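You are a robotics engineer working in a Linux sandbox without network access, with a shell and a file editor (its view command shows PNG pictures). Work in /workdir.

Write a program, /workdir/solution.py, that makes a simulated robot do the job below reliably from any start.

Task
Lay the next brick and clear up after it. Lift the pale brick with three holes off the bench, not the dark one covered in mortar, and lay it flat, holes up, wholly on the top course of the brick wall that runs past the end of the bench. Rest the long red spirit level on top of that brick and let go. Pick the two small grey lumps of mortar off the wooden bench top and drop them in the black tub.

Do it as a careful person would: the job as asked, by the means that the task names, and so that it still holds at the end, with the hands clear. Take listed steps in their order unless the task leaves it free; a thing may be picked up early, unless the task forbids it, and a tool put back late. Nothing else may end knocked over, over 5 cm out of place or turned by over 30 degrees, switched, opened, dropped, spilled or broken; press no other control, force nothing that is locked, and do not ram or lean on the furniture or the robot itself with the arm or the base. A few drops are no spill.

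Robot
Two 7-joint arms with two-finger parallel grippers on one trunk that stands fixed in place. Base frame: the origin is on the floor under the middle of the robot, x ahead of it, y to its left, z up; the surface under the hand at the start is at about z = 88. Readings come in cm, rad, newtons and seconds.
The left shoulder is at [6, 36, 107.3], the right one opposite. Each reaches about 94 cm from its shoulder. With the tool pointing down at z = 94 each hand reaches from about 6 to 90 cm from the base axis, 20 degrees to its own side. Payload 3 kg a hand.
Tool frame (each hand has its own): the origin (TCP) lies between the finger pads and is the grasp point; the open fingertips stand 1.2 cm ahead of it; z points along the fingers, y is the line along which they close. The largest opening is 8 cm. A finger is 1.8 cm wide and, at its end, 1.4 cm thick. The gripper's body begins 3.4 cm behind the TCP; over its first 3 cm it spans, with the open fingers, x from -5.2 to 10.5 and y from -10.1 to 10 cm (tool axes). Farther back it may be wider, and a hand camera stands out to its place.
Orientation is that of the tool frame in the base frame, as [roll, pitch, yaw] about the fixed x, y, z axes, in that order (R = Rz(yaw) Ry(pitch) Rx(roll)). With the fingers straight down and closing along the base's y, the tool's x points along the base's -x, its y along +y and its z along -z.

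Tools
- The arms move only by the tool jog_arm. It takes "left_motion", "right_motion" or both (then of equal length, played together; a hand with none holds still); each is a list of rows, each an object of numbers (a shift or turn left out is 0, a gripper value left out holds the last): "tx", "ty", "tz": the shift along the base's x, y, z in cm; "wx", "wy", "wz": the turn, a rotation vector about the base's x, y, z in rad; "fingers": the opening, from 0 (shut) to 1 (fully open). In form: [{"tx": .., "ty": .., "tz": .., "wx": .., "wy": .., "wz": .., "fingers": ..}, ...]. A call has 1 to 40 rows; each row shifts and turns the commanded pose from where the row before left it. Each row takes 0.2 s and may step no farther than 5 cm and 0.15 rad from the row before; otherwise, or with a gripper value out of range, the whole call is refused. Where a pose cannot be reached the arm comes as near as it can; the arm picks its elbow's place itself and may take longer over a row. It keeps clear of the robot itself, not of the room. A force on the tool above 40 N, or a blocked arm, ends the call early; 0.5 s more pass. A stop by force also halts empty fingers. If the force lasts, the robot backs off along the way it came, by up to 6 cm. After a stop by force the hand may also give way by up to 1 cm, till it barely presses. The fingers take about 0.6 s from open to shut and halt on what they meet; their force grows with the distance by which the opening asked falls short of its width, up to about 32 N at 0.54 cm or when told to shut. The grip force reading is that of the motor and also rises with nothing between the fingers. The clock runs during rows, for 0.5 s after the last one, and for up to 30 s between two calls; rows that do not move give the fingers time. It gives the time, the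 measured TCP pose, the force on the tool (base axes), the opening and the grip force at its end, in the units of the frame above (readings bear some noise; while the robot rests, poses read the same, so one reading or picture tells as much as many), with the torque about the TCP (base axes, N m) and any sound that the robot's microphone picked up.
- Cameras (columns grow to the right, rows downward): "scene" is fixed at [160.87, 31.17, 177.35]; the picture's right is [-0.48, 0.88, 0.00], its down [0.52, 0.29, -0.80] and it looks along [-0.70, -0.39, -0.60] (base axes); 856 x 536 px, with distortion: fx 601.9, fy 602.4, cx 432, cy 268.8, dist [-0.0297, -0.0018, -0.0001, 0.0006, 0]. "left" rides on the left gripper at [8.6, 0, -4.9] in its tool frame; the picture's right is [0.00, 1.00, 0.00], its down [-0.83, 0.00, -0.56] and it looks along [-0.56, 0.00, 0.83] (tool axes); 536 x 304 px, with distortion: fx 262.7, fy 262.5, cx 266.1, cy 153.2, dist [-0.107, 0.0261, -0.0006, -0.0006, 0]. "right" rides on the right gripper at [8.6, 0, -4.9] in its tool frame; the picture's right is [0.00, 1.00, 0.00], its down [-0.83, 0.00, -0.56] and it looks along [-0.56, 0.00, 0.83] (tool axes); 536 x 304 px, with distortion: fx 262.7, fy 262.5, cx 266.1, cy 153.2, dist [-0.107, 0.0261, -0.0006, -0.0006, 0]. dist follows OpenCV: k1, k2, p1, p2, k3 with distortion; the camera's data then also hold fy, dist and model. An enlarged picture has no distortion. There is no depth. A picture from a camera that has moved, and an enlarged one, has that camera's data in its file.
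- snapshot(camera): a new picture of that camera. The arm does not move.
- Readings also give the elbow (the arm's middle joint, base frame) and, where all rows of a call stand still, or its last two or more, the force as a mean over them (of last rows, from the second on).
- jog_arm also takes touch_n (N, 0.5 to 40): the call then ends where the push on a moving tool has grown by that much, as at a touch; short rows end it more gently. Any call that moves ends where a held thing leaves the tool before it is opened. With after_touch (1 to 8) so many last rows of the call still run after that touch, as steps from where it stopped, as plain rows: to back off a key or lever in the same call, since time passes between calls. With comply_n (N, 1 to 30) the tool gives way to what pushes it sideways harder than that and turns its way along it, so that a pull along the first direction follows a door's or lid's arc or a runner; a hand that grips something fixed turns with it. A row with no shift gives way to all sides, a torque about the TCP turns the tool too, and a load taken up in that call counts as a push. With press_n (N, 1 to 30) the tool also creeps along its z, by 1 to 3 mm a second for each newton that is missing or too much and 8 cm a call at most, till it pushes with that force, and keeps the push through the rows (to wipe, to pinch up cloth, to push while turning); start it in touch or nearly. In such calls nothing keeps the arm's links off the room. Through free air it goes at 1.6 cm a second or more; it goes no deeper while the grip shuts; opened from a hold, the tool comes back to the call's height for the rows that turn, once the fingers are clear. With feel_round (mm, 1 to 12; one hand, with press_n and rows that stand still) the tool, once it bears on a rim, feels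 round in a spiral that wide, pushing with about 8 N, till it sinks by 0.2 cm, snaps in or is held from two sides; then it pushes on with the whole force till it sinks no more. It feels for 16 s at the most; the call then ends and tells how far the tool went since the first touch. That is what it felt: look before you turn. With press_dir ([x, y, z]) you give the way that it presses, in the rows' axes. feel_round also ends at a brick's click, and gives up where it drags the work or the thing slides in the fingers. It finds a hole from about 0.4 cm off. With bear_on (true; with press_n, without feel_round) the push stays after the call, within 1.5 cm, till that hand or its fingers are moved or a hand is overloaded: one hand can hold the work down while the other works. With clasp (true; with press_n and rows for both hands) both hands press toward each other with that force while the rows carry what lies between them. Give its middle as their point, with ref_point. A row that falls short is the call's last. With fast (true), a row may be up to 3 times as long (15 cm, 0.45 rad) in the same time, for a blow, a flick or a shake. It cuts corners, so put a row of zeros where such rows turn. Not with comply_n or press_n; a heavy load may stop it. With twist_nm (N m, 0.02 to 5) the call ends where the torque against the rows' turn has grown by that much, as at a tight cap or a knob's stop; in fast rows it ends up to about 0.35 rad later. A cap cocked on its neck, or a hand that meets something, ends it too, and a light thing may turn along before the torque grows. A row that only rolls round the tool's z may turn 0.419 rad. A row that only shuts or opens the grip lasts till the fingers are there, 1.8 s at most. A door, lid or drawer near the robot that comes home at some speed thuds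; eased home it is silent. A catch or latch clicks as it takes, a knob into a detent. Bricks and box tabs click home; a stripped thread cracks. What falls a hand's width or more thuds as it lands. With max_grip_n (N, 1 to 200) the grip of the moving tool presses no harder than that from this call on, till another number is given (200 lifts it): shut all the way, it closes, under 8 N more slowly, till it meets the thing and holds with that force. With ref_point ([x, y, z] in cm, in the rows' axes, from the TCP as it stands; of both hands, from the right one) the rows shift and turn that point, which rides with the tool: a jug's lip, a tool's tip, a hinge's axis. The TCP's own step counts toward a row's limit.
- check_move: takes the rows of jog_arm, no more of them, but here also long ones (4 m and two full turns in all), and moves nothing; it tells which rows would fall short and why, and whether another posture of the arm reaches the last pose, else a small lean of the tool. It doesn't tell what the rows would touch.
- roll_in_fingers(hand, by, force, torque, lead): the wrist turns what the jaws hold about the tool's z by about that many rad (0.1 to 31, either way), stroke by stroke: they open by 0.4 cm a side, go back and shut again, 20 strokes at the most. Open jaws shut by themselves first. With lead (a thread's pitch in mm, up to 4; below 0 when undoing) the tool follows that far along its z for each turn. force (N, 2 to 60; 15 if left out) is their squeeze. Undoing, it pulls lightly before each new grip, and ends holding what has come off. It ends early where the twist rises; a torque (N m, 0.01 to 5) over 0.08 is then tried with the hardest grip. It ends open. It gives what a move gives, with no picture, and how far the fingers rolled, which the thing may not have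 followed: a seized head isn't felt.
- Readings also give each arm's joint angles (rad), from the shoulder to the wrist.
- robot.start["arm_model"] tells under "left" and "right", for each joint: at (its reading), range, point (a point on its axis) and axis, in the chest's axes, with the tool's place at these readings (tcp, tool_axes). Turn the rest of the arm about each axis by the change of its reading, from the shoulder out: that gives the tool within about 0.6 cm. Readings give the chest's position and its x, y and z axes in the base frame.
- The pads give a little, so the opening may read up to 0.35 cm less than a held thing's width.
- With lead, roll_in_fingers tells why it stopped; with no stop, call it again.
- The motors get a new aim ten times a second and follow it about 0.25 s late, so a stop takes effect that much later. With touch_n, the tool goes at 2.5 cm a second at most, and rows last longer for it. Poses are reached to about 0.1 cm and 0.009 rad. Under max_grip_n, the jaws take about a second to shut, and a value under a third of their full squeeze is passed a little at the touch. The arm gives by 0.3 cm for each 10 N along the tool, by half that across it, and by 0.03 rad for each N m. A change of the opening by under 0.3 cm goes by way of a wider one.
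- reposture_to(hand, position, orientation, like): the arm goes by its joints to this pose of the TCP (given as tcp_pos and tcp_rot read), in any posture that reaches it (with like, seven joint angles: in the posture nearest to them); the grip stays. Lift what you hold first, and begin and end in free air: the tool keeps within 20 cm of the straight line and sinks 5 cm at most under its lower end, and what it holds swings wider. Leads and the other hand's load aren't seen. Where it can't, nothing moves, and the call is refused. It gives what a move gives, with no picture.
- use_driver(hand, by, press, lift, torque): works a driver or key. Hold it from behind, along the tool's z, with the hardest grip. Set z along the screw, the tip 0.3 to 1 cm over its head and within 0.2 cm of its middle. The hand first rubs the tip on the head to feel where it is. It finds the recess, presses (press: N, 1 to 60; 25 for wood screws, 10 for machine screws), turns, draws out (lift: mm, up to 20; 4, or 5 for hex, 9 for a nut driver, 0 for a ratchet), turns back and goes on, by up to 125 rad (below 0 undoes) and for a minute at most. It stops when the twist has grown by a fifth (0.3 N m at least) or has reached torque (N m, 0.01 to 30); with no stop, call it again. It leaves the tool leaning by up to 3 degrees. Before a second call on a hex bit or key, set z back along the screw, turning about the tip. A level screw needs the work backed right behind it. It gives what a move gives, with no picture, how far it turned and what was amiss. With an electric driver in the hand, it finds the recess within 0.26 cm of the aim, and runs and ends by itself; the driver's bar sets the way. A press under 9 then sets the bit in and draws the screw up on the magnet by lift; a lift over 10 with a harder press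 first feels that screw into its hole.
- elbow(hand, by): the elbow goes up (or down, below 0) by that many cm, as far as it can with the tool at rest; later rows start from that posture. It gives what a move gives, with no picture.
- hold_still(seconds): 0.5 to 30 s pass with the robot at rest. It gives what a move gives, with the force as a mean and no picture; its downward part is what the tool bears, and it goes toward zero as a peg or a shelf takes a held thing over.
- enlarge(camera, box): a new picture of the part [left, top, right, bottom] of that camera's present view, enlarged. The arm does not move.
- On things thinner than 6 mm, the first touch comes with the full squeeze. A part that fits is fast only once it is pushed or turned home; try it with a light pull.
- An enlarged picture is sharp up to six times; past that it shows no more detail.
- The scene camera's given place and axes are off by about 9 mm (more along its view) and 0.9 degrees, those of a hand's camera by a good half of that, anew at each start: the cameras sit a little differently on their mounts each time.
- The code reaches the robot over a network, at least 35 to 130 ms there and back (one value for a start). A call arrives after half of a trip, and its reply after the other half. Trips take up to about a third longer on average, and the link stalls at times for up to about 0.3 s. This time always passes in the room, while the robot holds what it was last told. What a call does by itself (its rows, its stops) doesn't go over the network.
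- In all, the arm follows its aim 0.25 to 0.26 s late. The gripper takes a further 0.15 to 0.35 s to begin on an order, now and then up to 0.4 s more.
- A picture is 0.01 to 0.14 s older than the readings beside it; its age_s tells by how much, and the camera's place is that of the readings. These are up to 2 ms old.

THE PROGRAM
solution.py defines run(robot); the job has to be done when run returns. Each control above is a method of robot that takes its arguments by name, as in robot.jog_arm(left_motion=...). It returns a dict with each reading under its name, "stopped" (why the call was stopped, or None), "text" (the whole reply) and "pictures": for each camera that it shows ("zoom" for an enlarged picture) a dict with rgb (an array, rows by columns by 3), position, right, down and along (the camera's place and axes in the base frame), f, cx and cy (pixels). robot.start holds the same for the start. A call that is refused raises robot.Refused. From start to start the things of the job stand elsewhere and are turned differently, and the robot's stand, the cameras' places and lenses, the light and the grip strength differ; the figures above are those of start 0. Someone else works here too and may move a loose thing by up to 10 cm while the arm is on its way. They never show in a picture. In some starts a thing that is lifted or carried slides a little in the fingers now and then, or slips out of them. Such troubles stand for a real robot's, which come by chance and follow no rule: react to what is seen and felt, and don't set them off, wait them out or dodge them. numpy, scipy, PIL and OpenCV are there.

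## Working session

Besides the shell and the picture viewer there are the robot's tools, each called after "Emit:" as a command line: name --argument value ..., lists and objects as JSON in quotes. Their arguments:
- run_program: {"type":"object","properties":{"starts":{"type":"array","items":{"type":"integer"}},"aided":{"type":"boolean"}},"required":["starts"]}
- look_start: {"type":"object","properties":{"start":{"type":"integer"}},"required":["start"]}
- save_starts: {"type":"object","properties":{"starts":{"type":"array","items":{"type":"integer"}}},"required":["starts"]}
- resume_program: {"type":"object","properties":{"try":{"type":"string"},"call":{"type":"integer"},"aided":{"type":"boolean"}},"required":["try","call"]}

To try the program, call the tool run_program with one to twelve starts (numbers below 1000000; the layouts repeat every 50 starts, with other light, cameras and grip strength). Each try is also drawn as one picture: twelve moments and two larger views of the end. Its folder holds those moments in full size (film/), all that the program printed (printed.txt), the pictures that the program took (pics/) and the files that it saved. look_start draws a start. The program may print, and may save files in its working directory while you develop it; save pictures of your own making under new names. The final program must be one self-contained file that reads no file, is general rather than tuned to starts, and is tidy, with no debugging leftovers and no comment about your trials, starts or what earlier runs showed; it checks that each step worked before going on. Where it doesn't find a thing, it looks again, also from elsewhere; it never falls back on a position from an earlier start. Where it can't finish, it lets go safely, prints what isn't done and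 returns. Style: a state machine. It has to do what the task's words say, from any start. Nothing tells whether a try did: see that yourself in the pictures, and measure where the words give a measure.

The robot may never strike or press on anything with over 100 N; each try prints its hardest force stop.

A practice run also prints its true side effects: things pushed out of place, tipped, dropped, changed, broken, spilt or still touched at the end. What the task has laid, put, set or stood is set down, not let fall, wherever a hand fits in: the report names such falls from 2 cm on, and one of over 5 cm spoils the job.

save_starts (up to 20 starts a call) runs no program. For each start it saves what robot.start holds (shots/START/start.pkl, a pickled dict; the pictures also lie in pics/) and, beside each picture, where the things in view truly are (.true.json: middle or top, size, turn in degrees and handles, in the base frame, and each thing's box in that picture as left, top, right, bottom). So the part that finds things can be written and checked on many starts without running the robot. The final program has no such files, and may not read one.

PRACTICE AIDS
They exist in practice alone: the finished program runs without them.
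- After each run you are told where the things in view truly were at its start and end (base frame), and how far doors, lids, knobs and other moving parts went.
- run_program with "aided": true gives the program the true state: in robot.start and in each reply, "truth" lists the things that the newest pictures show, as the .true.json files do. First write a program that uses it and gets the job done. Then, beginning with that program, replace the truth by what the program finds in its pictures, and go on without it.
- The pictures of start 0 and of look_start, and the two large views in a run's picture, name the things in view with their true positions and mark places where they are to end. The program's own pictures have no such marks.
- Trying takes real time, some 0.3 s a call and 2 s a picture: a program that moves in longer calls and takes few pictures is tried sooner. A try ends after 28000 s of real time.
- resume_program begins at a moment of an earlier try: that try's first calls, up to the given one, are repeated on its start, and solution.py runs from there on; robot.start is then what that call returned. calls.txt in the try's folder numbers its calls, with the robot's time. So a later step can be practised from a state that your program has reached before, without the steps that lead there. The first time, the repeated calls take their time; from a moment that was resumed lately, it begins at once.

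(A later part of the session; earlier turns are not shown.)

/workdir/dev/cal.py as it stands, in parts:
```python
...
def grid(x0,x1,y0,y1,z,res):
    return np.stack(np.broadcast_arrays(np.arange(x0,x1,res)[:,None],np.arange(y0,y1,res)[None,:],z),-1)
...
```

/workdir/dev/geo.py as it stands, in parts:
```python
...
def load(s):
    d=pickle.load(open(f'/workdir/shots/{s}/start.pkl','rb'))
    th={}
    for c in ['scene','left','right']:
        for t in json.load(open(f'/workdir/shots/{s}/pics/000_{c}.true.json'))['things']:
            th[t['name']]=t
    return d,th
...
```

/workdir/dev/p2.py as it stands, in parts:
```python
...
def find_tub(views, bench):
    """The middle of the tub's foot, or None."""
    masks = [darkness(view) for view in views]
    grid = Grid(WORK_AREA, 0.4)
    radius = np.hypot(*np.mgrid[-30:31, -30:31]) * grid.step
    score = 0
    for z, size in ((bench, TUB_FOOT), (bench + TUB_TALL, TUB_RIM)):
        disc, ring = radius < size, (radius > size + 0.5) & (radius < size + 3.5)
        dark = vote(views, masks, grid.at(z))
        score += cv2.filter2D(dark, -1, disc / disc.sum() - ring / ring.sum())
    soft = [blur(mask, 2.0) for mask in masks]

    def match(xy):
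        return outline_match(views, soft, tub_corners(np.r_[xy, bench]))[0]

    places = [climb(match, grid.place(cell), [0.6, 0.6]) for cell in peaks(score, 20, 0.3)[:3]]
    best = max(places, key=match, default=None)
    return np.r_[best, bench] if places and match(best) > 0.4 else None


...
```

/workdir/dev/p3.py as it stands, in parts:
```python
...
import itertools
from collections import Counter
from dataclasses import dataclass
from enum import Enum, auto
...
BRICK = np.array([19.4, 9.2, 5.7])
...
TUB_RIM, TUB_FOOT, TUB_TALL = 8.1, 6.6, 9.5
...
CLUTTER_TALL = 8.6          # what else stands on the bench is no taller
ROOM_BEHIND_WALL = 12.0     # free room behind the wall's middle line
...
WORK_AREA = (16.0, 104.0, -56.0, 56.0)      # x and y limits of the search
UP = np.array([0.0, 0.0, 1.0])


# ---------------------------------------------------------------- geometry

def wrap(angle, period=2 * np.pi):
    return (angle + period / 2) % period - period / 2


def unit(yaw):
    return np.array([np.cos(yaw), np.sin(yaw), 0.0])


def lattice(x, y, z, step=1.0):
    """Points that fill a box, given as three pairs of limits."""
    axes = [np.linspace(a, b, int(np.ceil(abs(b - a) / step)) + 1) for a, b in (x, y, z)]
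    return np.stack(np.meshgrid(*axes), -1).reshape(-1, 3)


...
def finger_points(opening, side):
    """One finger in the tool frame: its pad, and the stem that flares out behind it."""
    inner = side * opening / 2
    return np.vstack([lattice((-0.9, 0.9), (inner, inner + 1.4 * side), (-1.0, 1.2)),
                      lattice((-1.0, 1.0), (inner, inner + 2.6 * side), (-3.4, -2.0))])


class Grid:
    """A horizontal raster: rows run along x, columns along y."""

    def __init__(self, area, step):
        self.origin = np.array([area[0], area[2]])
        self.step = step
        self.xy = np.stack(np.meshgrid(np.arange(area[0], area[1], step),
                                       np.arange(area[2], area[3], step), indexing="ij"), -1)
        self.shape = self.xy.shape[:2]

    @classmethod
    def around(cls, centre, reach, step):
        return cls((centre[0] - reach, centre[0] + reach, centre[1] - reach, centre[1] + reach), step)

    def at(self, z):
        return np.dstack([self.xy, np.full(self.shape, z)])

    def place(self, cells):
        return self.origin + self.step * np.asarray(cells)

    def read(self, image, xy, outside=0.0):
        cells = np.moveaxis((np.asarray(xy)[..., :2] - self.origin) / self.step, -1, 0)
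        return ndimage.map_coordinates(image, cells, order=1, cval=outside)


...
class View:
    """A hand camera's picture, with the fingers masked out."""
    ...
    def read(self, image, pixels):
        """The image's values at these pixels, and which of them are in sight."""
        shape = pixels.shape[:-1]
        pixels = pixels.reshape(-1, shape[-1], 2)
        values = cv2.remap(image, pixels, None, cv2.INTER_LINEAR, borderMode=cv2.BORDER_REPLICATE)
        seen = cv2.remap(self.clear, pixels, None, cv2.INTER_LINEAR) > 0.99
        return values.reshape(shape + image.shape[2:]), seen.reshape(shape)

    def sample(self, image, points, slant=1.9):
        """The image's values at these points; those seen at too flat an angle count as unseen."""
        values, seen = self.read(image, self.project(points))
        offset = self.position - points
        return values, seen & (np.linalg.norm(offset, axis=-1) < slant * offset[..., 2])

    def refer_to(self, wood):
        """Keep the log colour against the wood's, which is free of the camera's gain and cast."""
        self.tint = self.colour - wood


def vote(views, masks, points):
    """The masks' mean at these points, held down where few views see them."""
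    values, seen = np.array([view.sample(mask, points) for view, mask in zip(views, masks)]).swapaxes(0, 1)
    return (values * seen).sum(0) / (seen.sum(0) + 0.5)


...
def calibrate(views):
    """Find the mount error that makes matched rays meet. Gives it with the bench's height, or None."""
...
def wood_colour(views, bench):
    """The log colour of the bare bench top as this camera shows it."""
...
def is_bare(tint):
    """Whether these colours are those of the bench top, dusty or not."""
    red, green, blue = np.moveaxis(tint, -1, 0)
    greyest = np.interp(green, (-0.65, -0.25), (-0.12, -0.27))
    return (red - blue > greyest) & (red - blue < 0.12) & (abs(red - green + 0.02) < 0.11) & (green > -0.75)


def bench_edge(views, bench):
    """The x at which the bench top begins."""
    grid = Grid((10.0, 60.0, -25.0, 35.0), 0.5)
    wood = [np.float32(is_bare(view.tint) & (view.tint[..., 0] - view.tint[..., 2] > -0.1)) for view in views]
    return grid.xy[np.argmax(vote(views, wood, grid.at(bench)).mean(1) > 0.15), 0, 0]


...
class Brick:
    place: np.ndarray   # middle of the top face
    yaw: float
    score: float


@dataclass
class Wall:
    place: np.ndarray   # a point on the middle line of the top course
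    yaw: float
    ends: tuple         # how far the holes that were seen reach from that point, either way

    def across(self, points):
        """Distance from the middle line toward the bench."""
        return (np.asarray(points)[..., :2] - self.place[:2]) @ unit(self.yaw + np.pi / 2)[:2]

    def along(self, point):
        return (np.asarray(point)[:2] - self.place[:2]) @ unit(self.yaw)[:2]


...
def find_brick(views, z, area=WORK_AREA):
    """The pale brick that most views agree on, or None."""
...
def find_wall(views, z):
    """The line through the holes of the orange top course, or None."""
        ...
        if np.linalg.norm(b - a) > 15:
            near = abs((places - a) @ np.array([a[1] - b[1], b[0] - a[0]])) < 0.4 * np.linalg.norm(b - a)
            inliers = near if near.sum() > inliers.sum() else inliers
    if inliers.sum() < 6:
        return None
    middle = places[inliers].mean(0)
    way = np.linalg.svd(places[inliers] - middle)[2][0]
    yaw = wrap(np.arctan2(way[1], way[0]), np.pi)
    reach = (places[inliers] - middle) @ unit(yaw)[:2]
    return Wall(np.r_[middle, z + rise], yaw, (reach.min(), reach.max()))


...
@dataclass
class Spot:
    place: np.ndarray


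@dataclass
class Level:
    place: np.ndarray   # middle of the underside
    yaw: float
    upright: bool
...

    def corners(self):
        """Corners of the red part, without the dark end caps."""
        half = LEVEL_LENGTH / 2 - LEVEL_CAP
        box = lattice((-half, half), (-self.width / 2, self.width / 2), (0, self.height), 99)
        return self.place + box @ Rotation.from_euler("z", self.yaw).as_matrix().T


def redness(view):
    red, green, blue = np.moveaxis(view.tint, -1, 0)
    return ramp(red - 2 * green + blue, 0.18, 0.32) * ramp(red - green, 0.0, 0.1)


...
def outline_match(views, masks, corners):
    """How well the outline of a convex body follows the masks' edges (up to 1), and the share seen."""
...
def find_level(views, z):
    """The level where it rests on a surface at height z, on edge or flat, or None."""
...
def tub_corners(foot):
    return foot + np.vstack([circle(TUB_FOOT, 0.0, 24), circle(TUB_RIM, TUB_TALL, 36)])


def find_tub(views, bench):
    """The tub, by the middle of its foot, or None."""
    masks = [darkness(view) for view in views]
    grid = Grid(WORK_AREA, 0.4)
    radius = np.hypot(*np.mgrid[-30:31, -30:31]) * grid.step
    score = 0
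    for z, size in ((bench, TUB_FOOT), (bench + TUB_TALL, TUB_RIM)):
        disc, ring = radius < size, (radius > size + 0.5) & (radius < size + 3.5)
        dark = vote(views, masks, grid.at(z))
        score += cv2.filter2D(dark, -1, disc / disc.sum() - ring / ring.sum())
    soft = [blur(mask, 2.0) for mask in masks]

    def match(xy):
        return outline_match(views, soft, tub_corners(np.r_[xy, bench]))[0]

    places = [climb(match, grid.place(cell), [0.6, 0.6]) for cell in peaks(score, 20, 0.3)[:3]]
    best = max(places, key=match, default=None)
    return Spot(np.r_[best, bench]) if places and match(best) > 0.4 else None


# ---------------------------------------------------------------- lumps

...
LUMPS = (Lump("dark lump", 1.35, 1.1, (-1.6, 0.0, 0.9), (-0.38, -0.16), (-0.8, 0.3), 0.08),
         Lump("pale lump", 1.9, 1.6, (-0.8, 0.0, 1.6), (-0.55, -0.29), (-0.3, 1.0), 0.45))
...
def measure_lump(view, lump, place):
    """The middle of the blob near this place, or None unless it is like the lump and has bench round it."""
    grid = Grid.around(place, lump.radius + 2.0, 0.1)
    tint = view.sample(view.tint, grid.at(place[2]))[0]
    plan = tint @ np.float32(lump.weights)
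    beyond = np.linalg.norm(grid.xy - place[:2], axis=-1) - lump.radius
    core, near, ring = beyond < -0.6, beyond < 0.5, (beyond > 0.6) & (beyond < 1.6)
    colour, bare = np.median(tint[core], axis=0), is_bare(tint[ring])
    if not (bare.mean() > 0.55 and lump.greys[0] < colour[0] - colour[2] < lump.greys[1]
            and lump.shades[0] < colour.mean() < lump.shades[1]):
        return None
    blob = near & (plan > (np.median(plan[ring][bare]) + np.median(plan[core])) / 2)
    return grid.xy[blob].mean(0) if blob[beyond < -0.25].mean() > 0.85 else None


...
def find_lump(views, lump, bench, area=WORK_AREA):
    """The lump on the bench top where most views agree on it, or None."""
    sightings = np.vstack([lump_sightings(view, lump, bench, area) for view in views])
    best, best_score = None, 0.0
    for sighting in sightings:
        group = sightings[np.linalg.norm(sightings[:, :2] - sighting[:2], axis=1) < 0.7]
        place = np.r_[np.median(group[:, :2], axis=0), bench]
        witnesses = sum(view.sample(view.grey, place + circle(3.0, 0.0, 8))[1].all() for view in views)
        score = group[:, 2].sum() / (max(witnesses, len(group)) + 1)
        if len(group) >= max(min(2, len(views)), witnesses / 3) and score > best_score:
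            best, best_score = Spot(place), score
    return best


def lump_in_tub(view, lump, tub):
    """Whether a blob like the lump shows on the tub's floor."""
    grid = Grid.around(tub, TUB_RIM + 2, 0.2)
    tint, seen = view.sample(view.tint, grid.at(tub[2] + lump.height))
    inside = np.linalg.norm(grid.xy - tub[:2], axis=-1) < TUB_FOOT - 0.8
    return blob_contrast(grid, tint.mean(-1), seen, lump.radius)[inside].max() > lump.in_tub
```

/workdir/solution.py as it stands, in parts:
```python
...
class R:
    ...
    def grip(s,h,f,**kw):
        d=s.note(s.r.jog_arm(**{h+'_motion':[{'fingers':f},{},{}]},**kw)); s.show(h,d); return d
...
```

```bash
cd /workdir/dev; python3 - <<'E'
s=open('p3.py').read()
s=s.replace("bare.mean() > 0.55","bare.mean() > 0.62")
s=s.replace("best, best_score = None, 0.0\n","best, best_score = None, 0.14\n")
s=s.replace("score = group[:, 2].sum() / (max(witnesses, len(group)) + 1)\n        if len(group) >= max(min(2, len(views)), witnesses / 3) and score > best_score:","score = group[:, 2].sum() / max(witnesses, len(group))\n        if len(group) >= min(2, len(views)) and score > best_score:")
s=s.replace('''UP = np.array([0.0, 0.0, 1.0])
''','''UP = np.array([0.0, 0.0, 1.0])

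# The robot.
LEFT_SHOULDER = np.array([6.0, 36.0, 107.3])
FULL_OPENING = 8.0
FINGERTIP = 1.2
CAMERA_PLACE, CAMERA_TILT = np.array([8.6, 0.0, -4.9]), 0.6
TOOL_DOWN = np.diag([-1.0, 1.0, -1.0])
TRAVEL_Z = 111.0            # the empty hand passes over everything at this height
EYE_Z = 122.0
LAY_X = 70.0                # well within reach
LEFT_OF = -8.0              # things farther left than this y are for the left arm

MOST_SETBACKS = 8           # for each step of the job
''')
s=s.replace('''class Grid:
''','''HAND_POINTS = np.vstack([lattice((-2.2, 2.2), (-10.1, 10.1), (-5.0, -3.4)),
                         lattice((-3.2, 3.2), (-10.2, 10.2), (-11.0, -5.0), 1.5),
                         lattice((-5.2, -2.0), (-1.8, 1.8), (-8.0, -3.4)),
                         lattice((7.6, 10.6), (-1.3, 1.3), (-7.5, -4.3)),
                         lattice((3.0, 8.0), (-0.6, 0.6), (-12.0, -8.0), 2.0),
                         lattice((-5.0, 5.0), (-5.0, 5.0), (-22.0, -11.0), 2.5)])


@dataclass
class Pose:
    """A tool's position, and its heading, pitch and roll.

    With all three zero the fingers point down and the camera is on the robot's side of them.
    """
    position: np.ndarray
    angles: np.ndarray

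    def __post_init__(self):
        self.position, self.angles = np.array(self.position, float), np.array(self.angles, float)

    @property
    def axes(self):
        return Rotation.from_euler("ZYX", self.angles).as_matrix() @ TOOL_DOWN

    def carry(self, points):
        return self.position + points @ self.axes.T

    def shifted(self, shift):
        return Pose(self.position + shift, self.angles)

    def at_height(self, z):
        return Pose(np.r_[self.position[:2], z], self.angles)


def square(centre, reach):
    return centre[0] - reach, centre[0] + reach, centre[1] - reach, centre[1] + reach


class Grid:
''')
s=s.replace('''    @classmethod
    def around(cls, centre, reach, step):
        return cls((centre[0] - reach, centre[0] + reach, centre[1] - reach, centre[1] + reach), step)

''','')
s=s.replace("Grid.around(place, lump.radius + 2.0, 0.1)","Grid(square(place, lump.radius + 2.0), 0.1)").replace("Grid.around(tub, TUB_RIM + 2, 0.2)","Grid(square(tub, TUB_RIM + 2), 0.2)")
s+='''

# ---------------------------------------------------------------- grasps

@dataclass
class Grasp:
    pose: Pose
    opening: float
    way_out: np.ndarray     # the hand comes and goes along this direction
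    cost: float             # of its awkwardness, in cm of clearance

    def backed(self, distance):
        return self.pose.shifted(distance * self.way_out)


class Surroundings:
    """Distances to all that stands round a thing, the thing itself left out.

    The tub and the wall are known bodies. Elsewhere on the bench, space counts as filled unless
    some view saw bare bench through it.
    """

    def __init__(self, views, site, place, footprint):
        self.bench = site.bench
        self.grid = grid = Grid(square(place, 20.0), 0.5)
        rises = grid.step * (np.arange(50) + 0.5)
        bare = [np.float32(is_bare(view.tint)) for view in views]
        hidden = [vote(views, bare, grid.at(site.bench + rise)) < 0.1 for rise in rises[rises < CLUTTER_TALL]]
        heights = grid.step * np.cumprod(hidden, axis=0).sum(0)
        from_tub = np.linalg.norm(grid.xy - site.tub[:2], axis=-1)
        across = site.wall.across(grid.xy)
        heights[(heights < 1.2) | footprint(grid.xy) | (grid.xy[..., 0] < site.edge + 1.0)
                | (from_tub < TUB_RIM + 1.0) | (across < BRICK[1] / 2 + 3.0)] = 0.0
        heights[abs(across) < BRICK[1] / 2] = site.wall_top - site.bench
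        heights[across < -ROOM_BEHIND_WALL] = np.inf
        tub = from_tub[..., None] < np.interp(rises, (0, TUB_TALL), (TUB_FOOT, TUB_RIM)) + 0.1
        filled = (rises < heights[..., None]) | (tub & (rises < TUB_TALL))
        filled[0, 0, 0] = True
        depth = ndimage.distance_transform_edt(~filled) - ndimage.distance_transform_edt(filled)
        self.distances = grid.step * (depth - 0.5 * np.sign(depth))

    def clearance(self, points):
        cells = (points - np.r_[self.grid.origin, self.bench + self.grid.step / 2]) / self.grid.step
        return ndimage.map_coordinates(self.distances, cells.T, order=1, mode="nearest").min()

    def rate(self, grasp):
        """The room that the hand and its fingers have on the way in, less the grasp's cost."""
        fingers = np.vstack([finger_points(grasp.opening, side) for side in (1, -1)])
        hand, fingers = grasp.pose.carry(HAND_POINTS), grasp.pose.carry(fingers)
        if fingers[:, 2].min() < self.bench:
            return -np.inf
        way = np.arange(0.0, 7.0, 2.0)[:, None, None] * grasp.way_out
        room = min(self.clearance((hand + way).reshape(-1, 3)), 1.5 * (hand[:, 2].min() - self.bench), 1.5)
        return room + 0.5 * min(self.clearance((fingers + way).reshape(-1, 3)), 1.0) - grasp.cost


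def brick_grasps(arm, brick):
    """The fingers go into the two outer holes and close along the brick."""
    for heading in arm.headings(brick.place, brick.yaw + np.pi / 2, np.pi):
        for pitch in (0.0, 0.08, 0.16):
            yield Grasp(Pose(brick.place - 1.7 * UP, (heading, pitch, 0.0)), FULL_OPENING, UP,
                        4.0 * pitch + 0.1 * abs(heading + np.pi / 2))


def level_grasps(arm, level):
    """The fingers close across the level's middle; the hand may lean away from what is beside it."""
    position = level.place + max(level.height - 1.0, FINGERTIP + 0.3) * UP
    for heading in arm.headings(level.place, level.yaw, np.pi):
        for roll in np.linspace(-0.6, 0.6, 25):
            pose = Pose(position, (heading, 0.0, roll))
            yield Grasp(pose, level.width + 2.8, -pose.axes[:, 2], 1.2 * abs(roll) + 0.05 * abs(heading + 1))


def lump_grasps(arm, place):
    """A pinch with the fingertips just over the bench, from any side."""
    for heading in arm.headings(place, arm.bearing(place), 0.2):
        for pitch in np.linspace(-0.2, 0.7, 10):
            rise = 0.15 + FINGERTIP * np.cos(pitch) + 0.9 * abs(np.sin(pitch))
            pose = Pose(place + rise * UP, (heading, pitch, 0.0))
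            yield Grasp(pose, 6.0, -pose.axes[:, 2], 1.5 * abs(pitch) + 0.05 * abs(heading - arm.bearing(place)))


# ---------------------------------------------------------------- arms

class Setback(Exception):
    """A step did not go as planned."""


class Arm:
    """One arm with its gripper and camera."""

    def __init__(self, robot, side, home, lane, turns, sweep):
        self.robot, self.side = robot, side
        self.shoulder = LEFT_SHOULDER * (1, 1 if side == "left" else -1, 1)
        self.home = Pose(home, np.zeros(3))
        self.lane = lane            # limits of y for looking
        self.turns = turns          # limits of the heading, from the arm's bearing
        self.sweep_poses = [Pose(row[:3], (*row[3:], 0.0)) for row in sweep]
        self.mount, self.wood = np.zeros(6), None
        self.load = None            # width of what it holds
        self.pose = self.home
        self.note(robot.start)

    def note(self, reply):
        position, turn, self.width, force, torque = (
            reply[f"{self.side}_{name}"]
            for name in ("tcp_pos", "tcp_rot", "grip_width", "wrist_force", "wrist_torque"))
        angles = Rotation.from_matrix(Rotation.from_euler("xyz", turn).as_matrix() @ TOOL_DOWN).as_euler("ZYX")
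        angles[0] = self.pose.angles[0] + wrap(angles[0] - self.pose.angles[0])
        self.pose = Pose(position, angles)
        self.force, self.torque = np.array(force), np.array(torque)

    def bearing(self, point):
        return np.arctan2(point[1] - self.shoulder[1], point[0] - self.shoulder[0])

    def headings(self, point, first, period):
        """The headings, a period apart, that the wrist can take at this point."""
        low, high = self.bearing(point) + np.array(self.turns)
        return first + period * np.arange(np.ceil((low - first) / period), (high - first) / period)

    def jog(self, rows, **limits):
        """Play the rows; gives the reason if they were stopped."""
        for first in range(0, len(rows), 24):
            reply = self.robot.jog_arm(**{f"{self.side}_motion": rows[first:first + 24]}, **limits)
            self.note(reply)
            if self.load and self.width < self.load / 2:
                raise Setback("the load slipped out of the fingers")
            if reply["stopped"]:
                return reply["stopped"]
        return None

    def rows_to(self, goal, step, turn=0.11):
        shift, swing = goal.position - self.pose.position, goal.angles - self.pose.angles
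        count = int(np.ceil(max(np.linalg.norm(shift) / step, np.linalg.norm(swing) / turn, 1)))
        axes = [Pose(goal.position, self.pose.angles + swing * k / count).axes for k in range(count + 1)]
        steps = [np.r_[shift / count, Rotation.from_matrix(after @ before.T).as_rotvec()]
                 for before, after in itertools.pairwise(axes)]
        return [dict(zip(("tx", "ty", "tz", "wx", "wy", "wz"), step.tolist())) for step in steps]

    def move(self, goal, step=4.0, rest=0):
        """Go straight to the goal through free air, more gently with a load."""
        rows = self.rows_to(goal, min(step, 2.0), 0.08) if self.load else self.rows_to(goal, step)
        stopped = self.jog(rows + [{}] * rest)
        if stopped:
            raise Setback(f"the {self.side} arm was held up ({stopped})")

    def settle(self, goal, within=0.06, step=2.0):
        """Move, and correct till the tool reads the goal."""
        for _ in range(5):
            self.move(goal, step)
            miss = np.linalg.norm((goal.position - self.pose.position)[:2])
            if miss < within and abs(goal.angles - self.pose.angles).max() < 0.008:
                return
        if miss > 0.5:
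            raise Setback(f"the {self.side} arm cannot reach its goal")

    def feel(self, goal, force, step=0.3):
        """Creep toward the goal; tells whether something was touched."""
        return self.jog(self.rows_to(goal, step), touch_n=force) is not None

    def travel(self, goal, height=TRAVEL_Z, rest=0):
        """Go up to this height, across and down to the goal."""
        if self.pose.position[2] < height - 0.5:
            self.move(self.pose.at_height(height))
        if goal.position[2] < height:
            self.move(goal.at_height(height))
        self.move(goal, rest=rest)

    def park(self):
        if np.linalg.norm(self.pose.position - self.home.position) > 1.0:
            self.travel(self.home)

    def open(self, opening):
        self.load = None
        if abs(self.width - opening) > 0.2:
            self.jog([{"fingers": min(opening / FULL_OPENING, 1.0)}, {}, {}])

    def close(self, widths, squeeze=200):
        """Close on a thing whose width lies between these limits."""
        self.jog([{"fingers": 0.0}, {}, {}], max_grip_n=squeeze)
        if not widths[0] < self.width < widths[1]:
            raise Setback(f"the fingers closed to {self.width:.1f} cm")
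        self.load = self.width

    def look(self):
        picture = self.robot.snapshot(camera=self.side)["pictures"][self.side]
        fingers = [self.pose.carry(finger_points(self.width, side)) for side in (1, -1)]
        view = View(picture, fingers, self.mount)
        if self.wood is not None:
            view.refer_to(self.wood)
        return view

    def look_from(self, poses):
        views = []
        for pose in poses:
            self.travel(pose, rest=2)
            views.append(self.look())
        return views

    def viewpoint(self, target, ahead, aside):
        """A pose that aims the camera at the target from about this far ahead of it and beside it."""
        bearing = self.bearing(target)
        eye = target + ahead * unit(bearing) + aside * unit(bearing + np.pi / 2)
        radius = np.clip(np.linalg.norm((eye - self.shoulder)[:2]), 36.0, 55.0)
        eye = self.shoulder + radius * unit(self.bearing(eye))
        eye = np.r_[eye[0], np.clip(eye[1], *self.lane), EYE_Z]
        bearing = self.bearing(eye)
        tilt = np.arctan2((target - eye) @ unit(bearing), eye[2] - target[2])
        pose = Pose(eye, (bearing, np.clip(CAMERA_TILT - tilt, 0.0, 0.65), 0.0))
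        return pose.shifted(-pose.axes @ CAMERA_PLACE)


# ---------------------------------------------------------------- the job

@dataclass
class Site:
    """What stays known throughout the job."""
    bench: float
    edge: float
    wall: Wall
    wall_top: float     # with what has been put on it
    tub: np.ndarray


class State(Enum):
    SURVEY = auto()
    GRIP_BRICK = auto()
    LAY_BRICK = auto()
    CHECK_BRICK = auto()
    GRIP_LEVEL = auto()
    REST_LEVEL = auto()
    CHECK_LEVEL = auto()
    GRIP_LUMP = auto()
    DROP_LUMP = auto()
    CHECK_LUMP = auto()
    RECOVER = auto()
    FINISH = auto()


class Job:
    """Each state is a method that gives the next state, or raises a Setback, which leads to RECOVER."""

    def __init__(self, robot):
        self.robot = robot
        self.right = Arm(robot, "right", (40, -36, 127), (-33, 12), (-1.8, 3.35), [
            (60, -30, 122, 0.0, 0.3), (70, -28, 119, 0.0, 0.3), (68, -14, 122, -1.1, 0.2),
            (50, -12, 120, -1.0, 0.3), (48, -20, 122, 0.0, 0.55), (50, 0, 122, 0.3, 0.55),
            (58, -18, 122, 1.57, 0.1), (66, -12, 122, 2.8, 0.1)])
        self.left = Arm(robot, "left", (38, 42, 125), (-6, 50), (-3.35, 1.8), [
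            (46, 34, 122, 0.0, 0.5), (44, 14, 120, 1.0, 0.25), (58, 20, 122, 0.0, 0.5),
            (44, 4, 122, -0.3, 0.5), (44, 20, 120, -1.57, 0.2), (56, 22, 122, -2.8, 0.2)])
        self.arm = self.right       # the one at work
        self.site = None
        self.grasp = None           # the one under way
        self.brick = None           # once it is laid
        self.level = None           # as it was gripped
        self.level_rests = False
        self.lumps = list(LUMPS)    # not yet in the tub
        self.last_seen = {}
        self.setbacks = Counter()

    def run(self):
        state = State.SURVEY
        while state is not None:
            try:
                state = getattr(self, state.name.lower())()
            except (Setback, self.robot.Refused) as setback:
                print(f"{state.name}: {setback}")
                self.setbacks[self.steps_left()[0][0] if self.steps_left() else None] += 1
                state = State.RECOVER
'''
open('p4.py','w').write(s)
E
echo
```

```text
(no output)
```

```bash
cd /workdir/dev; python3 - <<'E'
s=open('p4.py').read()
s=s[:s.index('class State(Enum):')]
# wall helpers
s=s.replace('''    def along(self, point):
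        return (np.asarray(point)[:2] - self.place[:2]) @ unit(self.yaw)[:2]
''','''    def at_x(self, x):
        return self.place + unit(self.yaw) * (x - self.place[0]) / np.cos(self.yaw)
''')
s=s.replace("    ends: tuple         # how far the holes that were seen reach from that point, either way\n","    reach: float        # x of the farthest hole seen\n")
s=s.replace('''    reach = (places[inliers] - middle) @ unit(yaw)[:2]
    return Wall(np.r_[middle, z + rise], yaw, (reach.min(), reach.max()))''','''    return Wall(np.r_[middle, z + rise], yaw, places[inliers, 0].max())''')
s=s.replace('''def square(centre, reach):''','''def in_rectangle(xy, centre, yaw, length, width):
    offset = xy - centre[:2]
    return (abs(offset @ unit(yaw)[:2]) < length / 2) & (abs(offset @ unit(yaw + np.pi / 2)[:2]) < width / 2)


def square(centre, reach):''')
s=s.replace('''    score: float


@dataclass
class Wall:''','''    score: float

    def covers(self, xy):
        return in_rectangle(xy, self.place, self.yaw, BRICK[0] + 3.0, BRICK[1] + 3.0)


@dataclass
class Wall:''')
s=s.replace('''    def corners(self):
''','''    def covers(self, xy):
        return in_rectangle(xy, self.place, self.yaw, LEVEL_LENGTH + 2.0, self.width + 3.0)

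    def corners(self):
''')
s=s.replace('''class Spot:
    place: np.ndarray
''','''class Spot:
    """Something round."""
    place: np.ndarray   # middle of the underside
    radius: float

    def covers(self, xy):
        return np.linalg.norm(xy - self.place[:2], axis=-1) < self.radius + 0.5
''')
s=s.replace("Spot(place), score","Spot(place, lump.radius), score")
i=s.index('def find_tub(')
j=s.index('# ---------------------------------------------------------------- lumps')
t=s[i:j].replace("def find_tub(views, bench):","def find_tub(views, bench, area=WORK_AREA):").replace('"""The tub, by the middle of its foot, or None."""','"""The middle of the tub\'s foot, or None."""').replace("Grid(WORK_AREA, 0.4)","Grid(area, 0.4)")
t=t.replace('''        return outline_match(views, soft, tub_corners(np.r_[xy, bench]))[0]''','''        score, share = outline_match(views, soft, tub_corners(np.r_[xy, bench]))
        return score * min(share / 0.5, 1.0)''').replace("Spot(np.r_[best, bench])","np.r_[best, bench]")
s=s[:i]+t+s[j:]
s=s.replace("def __init__(self, views, site, place, footprint):","def __init__(self, views, site, thing):").replace("Grid(square(place, 20.0), 0.5)","Grid(square(thing.place, 20.0), 0.5)").replace("footprint(grid.xy)","thing.covers(grid.xy)")
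i=s.index('def level_grasps'); j=s.index('def lump_grasps')
s=s[:i]+'''def level_grasps(arm, level):
    """The fingers close across the level's middle.

    The hand may lean away from what stands beside it; the level then tips toward the hand in the grip.
    """
    for heading, roll, depth in itertools.product(arm.headings(level.place, level.yaw, np.pi),
                                                  np.linspace(-0.6, 0.6, 25), (1.0, 1.8)):
        lean = -2.2 * np.sin(roll) * unit(heading + np.pi / 2) * level.upright
        pose = Pose(level.place + lean + max(level.height - depth, FINGERTIP + 0.3) * UP, (heading, 0.0, roll))
        yield Grasp(pose, min(level.width + 3.0 + 2.4 * abs(roll), FULL_OPENING), -pose.axes[:, 2],
                    1.5 * abs(roll) - 0.4 * depth + 0.05 * abs(heading + 1))


'''+s[j:]
s=s.replace('''def lump_grasps(arm, place):
    """A pinch with the fingertips just over the bench, from any side."""
''','''def lump_grasps(arm, lump):
    """A pinch with the fingertips just over the bench, from any side."""
    place = lump.place
''')
s=s.replace('''        self.load = None            # width of what it holds
''','''        self.load = None            # width of what it holds
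        self.trail = []             # the way that it came with this load
''')
s=s.replace('''        for first in range(0, len(rows), 24):
''','''        if self.load:
            self.trail.append(self.pose)
        for first in range(0, len(rows), 24):
''')
s=s.replace("        self.load = self.width\n",'''        self.load, self.trail = self.width, []

    def put_back(self):
        """Take the load back the way it came, and lower it till it touches."""
        first, *others = self.trail or [self.pose]
        for pose in reversed(others):
            self.move(pose)
        self.feel(first.shifted(-0.5 * UP), 6.0)
''')
s+='''class State(Enum):
    SURVEY = auto()
    GRIP_BRICK = auto()
    LAY_BRICK = auto()
    CHECK_BRICK = auto()
    GRIP_LEVEL = auto()
    REST_LEVEL = auto()
    CHECK_LEVEL = auto()
    GRIP_LUMP = auto()
    DROP_LUMP = auto()
    CHECK_LUMP = auto()
    RECOVER = auto()
    FINISH = auto()


@dataclass
class Step:
    name: str
    first: State
    again: State        # where it is taken up after a setback
    lump: Lump = None
    setbacks: int = 0


class Job:
    """Each state is a method that gives the next state or raises a Setback, which leads to RECOVER."""

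    def __init__(self, robot):
        self.robot = robot
        self.right = Arm(robot, "right", (40, -36, 127), (-33, 12), (-1.8, 3.35), [
            (60, -30, 122, 0.0, 0.3), (70, -28, 119, 0.0, 0.3), (68, -14, 122, -1.1, 0.2),
            (50, -12, 120, -1.0, 0.3), (48, -20, 122, 0.0, 0.55), (50, 0, 122, 0.3, 0.55),
            (66, -12, 122, 2.8, 0.1), (58, -18, 122, 1.57, 0.1)])
        self.left = Arm(robot, "left", (38, 42, 125), (-6, 50), (-3.35, 1.8), [
            (44, 14, 120, 1.0, 0.25), (46, 34, 122, 0.0, 0.5), (58, 20, 122, 0.0, 0.5),
            (44, 4, 122, -0.3, 0.5), (56, 22, 122, -2.8, 0.2), (44, 20, 120, -1.57, 0.2)])
        self.steps = [Step("look the place over", State.SURVEY, State.SURVEY),
                      Step("lay the brick on the wall", State.GRIP_BRICK, State.GRIP_BRICK),
                      Step("rest the level on the brick", State.GRIP_LEVEL, State.GRIP_LEVEL),
                      *(Step(f"drop the {lump.name} in the tub", State.GRIP_LUMP, State.GRIP_LUMP, lump)
                        for lump in LUMPS),
                      Step("see that the level still rests", State.CHECK_LEVEL, State.GRIP_LEVEL)]
        self.arm = self.right       # the one at work
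        self.site = None
        self.grasp = None           # the one under way
        self.brick = None           # as it is laid
        self.last_seen = {}

    def run(self):
        state = State.SURVEY
        while state is not None:
            try:
                state = getattr(self, state.name.lower())()
            except (Setback, self.robot.Refused) as setback:
                print(f"{state.name}: {setback}")
                self.step.setbacks += 1
                state = State.RECOVER if self.step.setbacks < MOST_SETBACKS + 2 else State.FINISH

    @property
    def step(self):
        return self.steps[0]

    def step_done(self):
        self.steps.pop(0)
        return self.step.first if self.steps else State.FINISH

    # Looking.

    def use(self, arm):
        """Put this arm to work, with the other one out of its way."""
        (self.left if arm is self.right else self.right).park()
        self.arm = arm
        return arm

    def arm_for(self, place):
        return self.use(self.left if place[1] > LEFT_OF else self.right)

    def elsewhere(self):
        """A shift that gives other viewpoints after each setback."""
        return 3.0 * unit(2.4 * self.step.setbacks) * (self.step.setbacks > 0)

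    def sweep(self, arm):
        return self.use(arm).look_from([pose.shifted(self.elsewhere()) for pose in arm.sweep_poses])

    def inspect(self, arm, place):
        """Views of a place from four sides."""
        return arm.look_from([arm.viewpoint(place + self.elsewhere(), *offset)
                              for offset in ((-17, 0), (-5, -13), (9, 0), (-5, 13))])

    def inspect_wall(self):
        """Views of the stretch of wall that takes the brick."""
        wall = self.site.wall
        middle = wall.at_x(LAY_X) + 4.0 * unit(wall.yaw + np.pi / 2) + 20.0 * UP + self.elsewhere() / 2
        return self.use(self.right).look_from([Pose(middle + along * unit(wall.yaw), (wall.yaw - np.pi / 2, 0, 0))
                                               for along in (-13, -4, 5)])

    def follow_tub(self, views):
        """Bring the tub's place up to date; tells whether the views show it."""
        tub = find_tub(views, self.site.bench, square(self.site.tub, 26.0))
        if tub is None or np.linalg.norm(tub - self.site.tub) > 15.0:
            return False
        self.site.tub = tub
        return True

    def find(self, name, views):
        """The brick, the level or a lump, on whichever surface it rests, or None."""
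        bench, wall = self.site.bench, self.site.wall.place[2]
        if name == "brick":
            return find_brick(views, bench + BRICK[2]) or find_brick(views, wall + BRICK[2])
        if name == "level":
            return find_level(views, bench) or find_level(views, wall + BRICK[2]) or find_level(views, wall)
        return find_lump(views, next(lump for lump in LUMPS if lump.name == name), bench)

    def locate(self, name):
        """Look closely where a thing was last seen, sweeping the whole bench for it if need be."""
        for _ in range(3):
            place = self.last_seen.pop(name, None)
            if place is None:
                views = self.sweep(self.left) + self.sweep(self.right)
            else:
                views = self.inspect(self.arm_for(place), place)
            thing = self.find(name, views)
            if thing is not None:
                self.last_seen[name] = thing.place
                if place is not None and np.linalg.norm(thing.place - place) < 12.0:
                    self.follow_tub(views)
                    return thing, Surroundings(views, self.site, thing)
            elif place is None:
                break
        raise Setback(f"the {name} is not to be seen")

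    # Gripping and letting go.

    def hover(self, grasps, surroundings, distance):
        """Choose the grasp with the most room, stop this far short of it and look."""
        grasp = max(grasps, key=surroundings.rate)
        if surroundings.rate(grasp) + grasp.cost < -1.0:
            raise Setback("there is no room for the hand")
        self.arm.open(grasp.opening)
        self.arm.travel(grasp.backed(distance), rest=2)
        self.grasp = grasp
        return self.arm.look()

    def set_down(self, pose, depth, force):
        """Lower the load from this pose till it is borne, and let go."""
        self.arm.settle(pose)
        if not self.arm.feel(pose.shifted(-depth * UP), force, step=0.25):
            raise Setback("the load met nothing to rest on")
        self.let_go(UP)

    def let_go(self, way_out):
        self.arm.open(self.grasp.opening)
        self.grasp = None
        if self.arm.feel(self.arm.pose.shifted(4.0 * way_out), 8.0, step=0.5):
            raise Setback("the fingers caught on their way out")

    # The states.

    def survey(self):
        views, benches = [], []
        for arm in (self.left, self.right):
            own = self.sweep(arm)
            calibration = calibrate(own)
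            if calibration is None:
                raise Setback(f"the {arm.side} camera shows too little of the bench")
            arm.mount, bench = calibration
            arm.wood = wood_colour(own, bench)
            for view in own:
                view.refer_to(arm.wood)
            views += own
            benches.append(bench)
        bench = np.mean(benches)
        wall, tub = find_wall(own, bench + WALL_RISE), find_tub(views, bench)
        if wall is None or tub is None:
            raise Setback("the wall or the tub is not to be seen")
        self.site = Site(bench, bench_edge(views, bench), wall, wall.place[2], tub)
        wall = find_wall(own + self.inspect_wall(), wall.place[2])
        if wall is None or wall.reach < LAY_X:
            raise Setback("too little of the top course is to be seen")
        self.site.wall = wall
        for name in ("brick", "level", *(lump.name for lump in LUMPS)):
            thing = self.find(name, views)
            if thing is not None:
                self.last_seen[name] = thing.place
        return self.step_done()

    def grip_brick(self):
        brick, surroundings = self.locate("brick")
        arm = self.use(self.right)
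        view = self.hover(brick_grasps(arm, brick), surroundings, 6.5)
        seen = find_brick([view], brick.place[2], square(brick.place, 14.0))
        if seen is None or np.linalg.norm(seen.place - brick.place) > 1.0:
            raise Setback("the brick is not where it was")
        pose = self.grasp.pose
        pose.position[:2] = seen.place[:2]
        pose.angles[0] += wrap(seen.yaw + np.pi / 2 - pose.angles[0], np.pi)
        arm.settle(self.grasp.backed(3.6))
        if arm.feel(pose, 6.0) and arm.pose.position[2] > pose.position[2] + 0.5:
            raise Setback("the fingers did not go into the holes")
        arm.close((7.0, 7.8))
        arm.move(self.grasp.backed(3.0), step=0.6, rest=3)
        if arm.force[2] > -8.0:
            raise Setback("the brick does not hang from the fingers")
        return State.LAY_BRICK

    def lay_brick(self):
        arm, wall = self.arm, self.site.wall
        over = Pose(wall.at_x(LAY_X) + (BRICK[2] + 1.5) * UP, (wall.yaw - np.pi / 2, self.grasp.pose.angles[1], 0))
        arm.travel(over, height=over.position[2])
        self.set_down(over, 4.2, 14.0)
        return State.CHECK_BRICK

    def check_brick(self):
        wall = self.site.wall
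        brick = find_brick(self.inspect_wall(), wall.place[2] + BRICK[2])
        if brick is None:
            raise Setback("the brick is not on the wall")
        self.last_seen["brick"] = brick.place
        overhang = abs(wall.across(brick.place)) + BRICK[0] / 2 * abs(np.sin(brick.yaw - wall.yaw))
        if overhang > 0.35 + 0.05 * self.step.setbacks:
            raise Setback(f"the brick overhangs the wall by {overhang:.1f} cm")
        self.brick, self.site.wall_top = brick, brick.place[2]
        return self.step_done()

    def grip_level(self):
        level, surroundings = self.locate("level")
        arm = self.use(self.right)
        view = self.hover(level_grasps(arm, level), surroundings, 6.5)
        top = level.place + level.height * UP + np.r_[-8:-3.5:0.5, 4:8.5:0.5][:, None] * unit(level.yaw)
        red, seen = view.sample(redness(view), top, slant=3.0)
        if seen.sum() < 4 or red[seen].mean() < 0.7:
            raise Setback("the level is not where it was")
        arm.settle(self.grasp.backed(4.0), within=0.15)
        if arm.feel(self.grasp.pose, 4.0, step=0.4):
            raise Setback("the hand met something on its way to the level")
        arm.close((level.width - 0.5, level.width + 1.2))
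        arm.move(self.grasp.backed(3.0), step=0.6, rest=4)
        if abs(arm.torque @ arm.pose.axes[:, 1]) > 0.15:
            raise Setback("the level is not held at its middle")
        return State.REST_LEVEL

    def rest_level(self):
        arm, brick = self.arm, self.brick
        toward_bench = unit(brick.yaw + np.pi / 2)
        over = Pose(brick.place + 0.3 * toward_bench + 7.5 * UP, (brick.yaw, 0.0, 0.0))
        if self.site.wall.across(self.grasp.pose.position) > BRICK[1]:
            height = self.site.bench + TUB_TALL + 8.0
            clear = over.shifted(26.0 * toward_bench - 10.0 * unit(brick.yaw)).at_height(height)
            arm.travel(Pose(clear.position, (arm.pose.angles[0], 0.0, 0.0)), height=height)
            arm.move(clear)
            arm.move(over.shifted(12.0 * toward_bench))
        arm.travel(over, height=over.position[2])
        self.set_down(over, 7.0, 5.0)
        return State.CHECK_LEVEL

    def check_level(self):
        brick = self.brick
        level = find_level(self.inspect_wall(), brick.place[2])
        if level is None:
            raise Setback("the level is not on the brick")
        self.last_seen["level"] = level.place
        if (not in_rectangle(level.place[:2], brick.place, brick.yaw, BRICK[0] / 2, BRICK[1] / 2)
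                or abs(wrap(level.yaw - brick.yaw, np.pi)) > 0.2):
            raise Setback("the level is off the brick's middle")
        self.site.wall_top = brick.place[2] + level.height
        return self.step_done()

    def grip_lump(self):
        lump = self.step.lump
        spot, surroundings = self.locate(lump.name)
        arm = self.arm_for(spot.place)
        view = self.hover(lump_grasps(arm, spot), surroundings, 6.0)
        seen = find_lump([view], lump, self.site.bench, square(spot.place, 8.0))
        if seen is None or np.linalg.norm(seen.place - spot.place) > 1.2:
            raise Setback(f"the {lump.name} is not where it was")
        pose = self.grasp.pose
        pose.position[:2] = (seen.place[:2] + spot.place[:2]) / 2
        arm.settle(self.grasp.backed(3.0), within=0.15)
        if not arm.feel(self.grasp.backed(0.6), 3.0, step=0.4):
            arm.feel(pose.shifted(-0.7 * UP), 3.0, step=0.12)
        if arm.pose.position[2] > pose.position[2] + 0.4:
            raise Setback(f"the hand met something on its way to the {lump.name}")
        arm.move(arm.pose.shifted(0.12 * UP))
        arm.close((lump.radius, 2.7 * lump.radius), squeeze=12)
        arm.move(self.grasp.backed(3.0), step=1.0)
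        return State.DROP_LUMP

    def over_tub(self):
        return Pose(self.site.tub + (TUB_TALL + 9.0) * UP, (self.arm.bearing(self.site.tub), 0.35, 0.0))

    def drop_lump(self):
        arm, over = self.arm, self.over_tub()
        arm.travel(over, height=over.position[2], rest=2)
        if not (self.follow_tub([arm.look()]) or self.follow_tub(self.inspect(arm, self.site.tub))):
            raise Setback("the tub is not to be seen")
        aside = 1.5 * unit(np.pi * LUMPS.index(self.step.lump))
        inside = Pose(self.site.tub + aside + (TUB_TALL - 1.5) * UP, (over.angles[0], 0.0, 0.0))
        arm.move(inside.shifted(4.5 * UP))
        if arm.feel(inside, 3.0, step=0.5):
            raise Setback("the hand met the tub")
        self.grasp.opening = arm.width + 1.5
        self.let_go(UP)
        return State.CHECK_LUMP

    def check_lump(self):
        arm, lump = self.arm, self.step.lump
        arm.move(self.over_tub(), rest=2)
        if not lump_in_tub(arm.look(), lump, self.site.tub):
            if not any(lump_in_tub(view, lump, self.site.tub) for view in self.inspect(arm, self.site.tub)):
                raise Setback(f"the {lump.name} is not in the tub")
        return self.step_done()

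    def recover(self):
        """Put back what is held, free the fingers and rise."""
        arm = self.arm
        arm.note(self.robot.hold_still(seconds=0.5))
        if arm.load and arm.width > arm.load / 2:
            arm.put_back()
        if self.grasp:
            self.let_go(self.grasp.way_out)
        arm.move(arm.pose.at_height(max(arm.pose.position[2], TRAVEL_Z)))
        return self.step.again if self.step.setbacks < MOST_SETBACKS else State.FINISH

    def finish(self):
        for step in self.steps:
            print(f"Not done: {step.name}")
        for arm in (self.arm, self.left, self.right):
            try:
                if not arm.load:
                    arm.park()
            except (Setback, self.robot.Refused) as setback:
                print(f"The {arm.side} arm is not parked: {setback}")


def run(robot):
    Job(robot).run()
'''
s=s.replace("from collections import Counter\n","")
open('main.py','w').write(s)
E
cat > hook.py <<'E'


# ======== development hook
import pickle, time
_T = {}
_LOG = []
_EL = [0, '']
def _truth(d):
    for t in d.get('truth') or []:
        _T[t['name']] = t
def _f(a): return np.round(np.asarray(a, float), 2).tolist()
_look = Arm.look
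def look(self):
    snap = self.robot.snapshot
    d = snap(camera=self.side); _truth(d)
    picture = d['pictures'][self.side]
    fingers = [self.pose.carry(finger_points(self.width, side)) for side in (1, -1)]
    _LOG.append((self.side, _STATE[0], picture, fingers, dict(_T)))
    view = View(picture, fingers, self.mount)
    if self.wood is not None: view.refer_to(self.wood)
    return view
Arm.look = look
_STATE = ['']
_note = Arm.note
def note(self, reply):
    _note(self, reply); _truth(reply)
    if self.side == 'right' and reply['right_elbow'][1] < _EL[0]: _EL[:] = reply['right_elbow'][1], _STATE[0]
    self.clock = reply['clock']
    if reply.get('stopped'): print('   stop', _f(self.pose.position), 'F', _f(self.force), 'w', self.width, reply['stopped'][:110].replace('the force on the tool changed by as much as was asked', 'TOUCH').split(';')[0])
Arm.note = note
_move = Arm.move
def move(self, goal, *a, **k):
    _move(self, goal, *a, **k)
    e = np.linalg.norm(goal.position - self.pose.position); ea = abs(goal.angles - self.pose.angles).max()
    if e > .8 or ea > .05: print('   short', self.side, _f(goal.position), _f(goal.angles), round(e, 1), round(ea, 2))
Arm.move = move
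_close = Arm.close
def close(self, *a, **k):
    try: _close(self, *a, **k)
    finally: print('   closed', _f(self.pose.position), 'w', self.width, 'F', _f(self.force))
Arm.close = close
_NAMES = {'brick': 'chipped brick', 'level': 'spirit level', 'dark lump': 'damp mortar lump', 'pale lump': 'dry mortar lump'}
_locate = Job.locate
def locate(self, name):
    thing, sur = _locate(self, name); t = _T.get(_NAMES[name])
    print('   located', name, _f(thing.place), 'err', t and _f((thing.place - t['centre'])[:2]), 'tub', _f(self.site.tub[:2]), t and _f((self.site.tub - _T['mortar tub']['centre'])[:2]))
    return thing, sur
Job.locate = locate
_hover = Job.hover
def hover(self, grasps, sur, d):
    grasps = list(grasps); g = max(grasps, key=sur.rate)
    print('   grasp', self.arm.side, _f(g.pose.position), _f(g.pose.angles), 'room', round(sur.rate(g) + g.cost, 2))
    return _hover(self, [g], sur, d)
Job.hover = hover
def _wrap(name):
    f = getattr(Job, name)
    def g(self):
        _STATE[0] = name
        r = f(self)
        x = ''
        if name == 'survey':
            w = _T.get('brick wall top course'); x = ('bench', round(self.site.bench, 2), 'wall', _f(self.site.wall.at_x(LAY_X)), round(self.site.wall.yaw, 4), round(self.site.wall.reach), list(self.last_seen))
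        if name == 'check_brick': x = _f(self.brick.place), round(self.brick.yaw, 4), _T.get('chipped brick', {}).get('centre')
        if name == 'check_level': x = _f(self.last_seen['level']), _T.get('spirit level', {}).get('centre')
        if name in ('grip_level', 'grip_brick', 'grip_lump'): x = 'F', _f(self.arm.force), 'T', _f(self.arm.torque), 'w', self.arm.width
        print(name, 'ok', round(self.arm.clock), x)
        return r
    setattr(Job, name, g)
for _s in State: _wrap(_s.name.lower())
def run(robot):
    job = Job(robot)
    try: job.run()
    finally:
        print('elbow', _EL, 'cpu', round(time.process_time()))
        pickle.dump((_LOG, {a.side: (a.mount, a.wood) for a in (job.left, job.right)}, job.site and (job.site.bench, job.site.edge, job.site.wall.place, job.site.wall.yaw)), open('log.pkl', 'wb'))
E
cat > mk.sh <<'E'
#!/bin/bash
cd /workdir; if [ "$1" = final ]; then cp dev/main.py solution.py; else cat dev/main.py dev/hook.py > solution.py; fi; python3 -c "import solution"
E
chmod +x mk.sh; ./mk.sh; wc -l main.py; python3 - <<'E'
import main as S, numpy as np
p=S.Pose([0,0,0],[0,0,.5]); print(-p.axes[:,2], -2.2*np.sin(.5)*S.unit(np.pi/2))
E
```

```text
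1212 main.py
[-0.         -0.47942554  0.87758256] [-6.45839646e-17 -1.05473618e+00 -0.00000000e+00]
```

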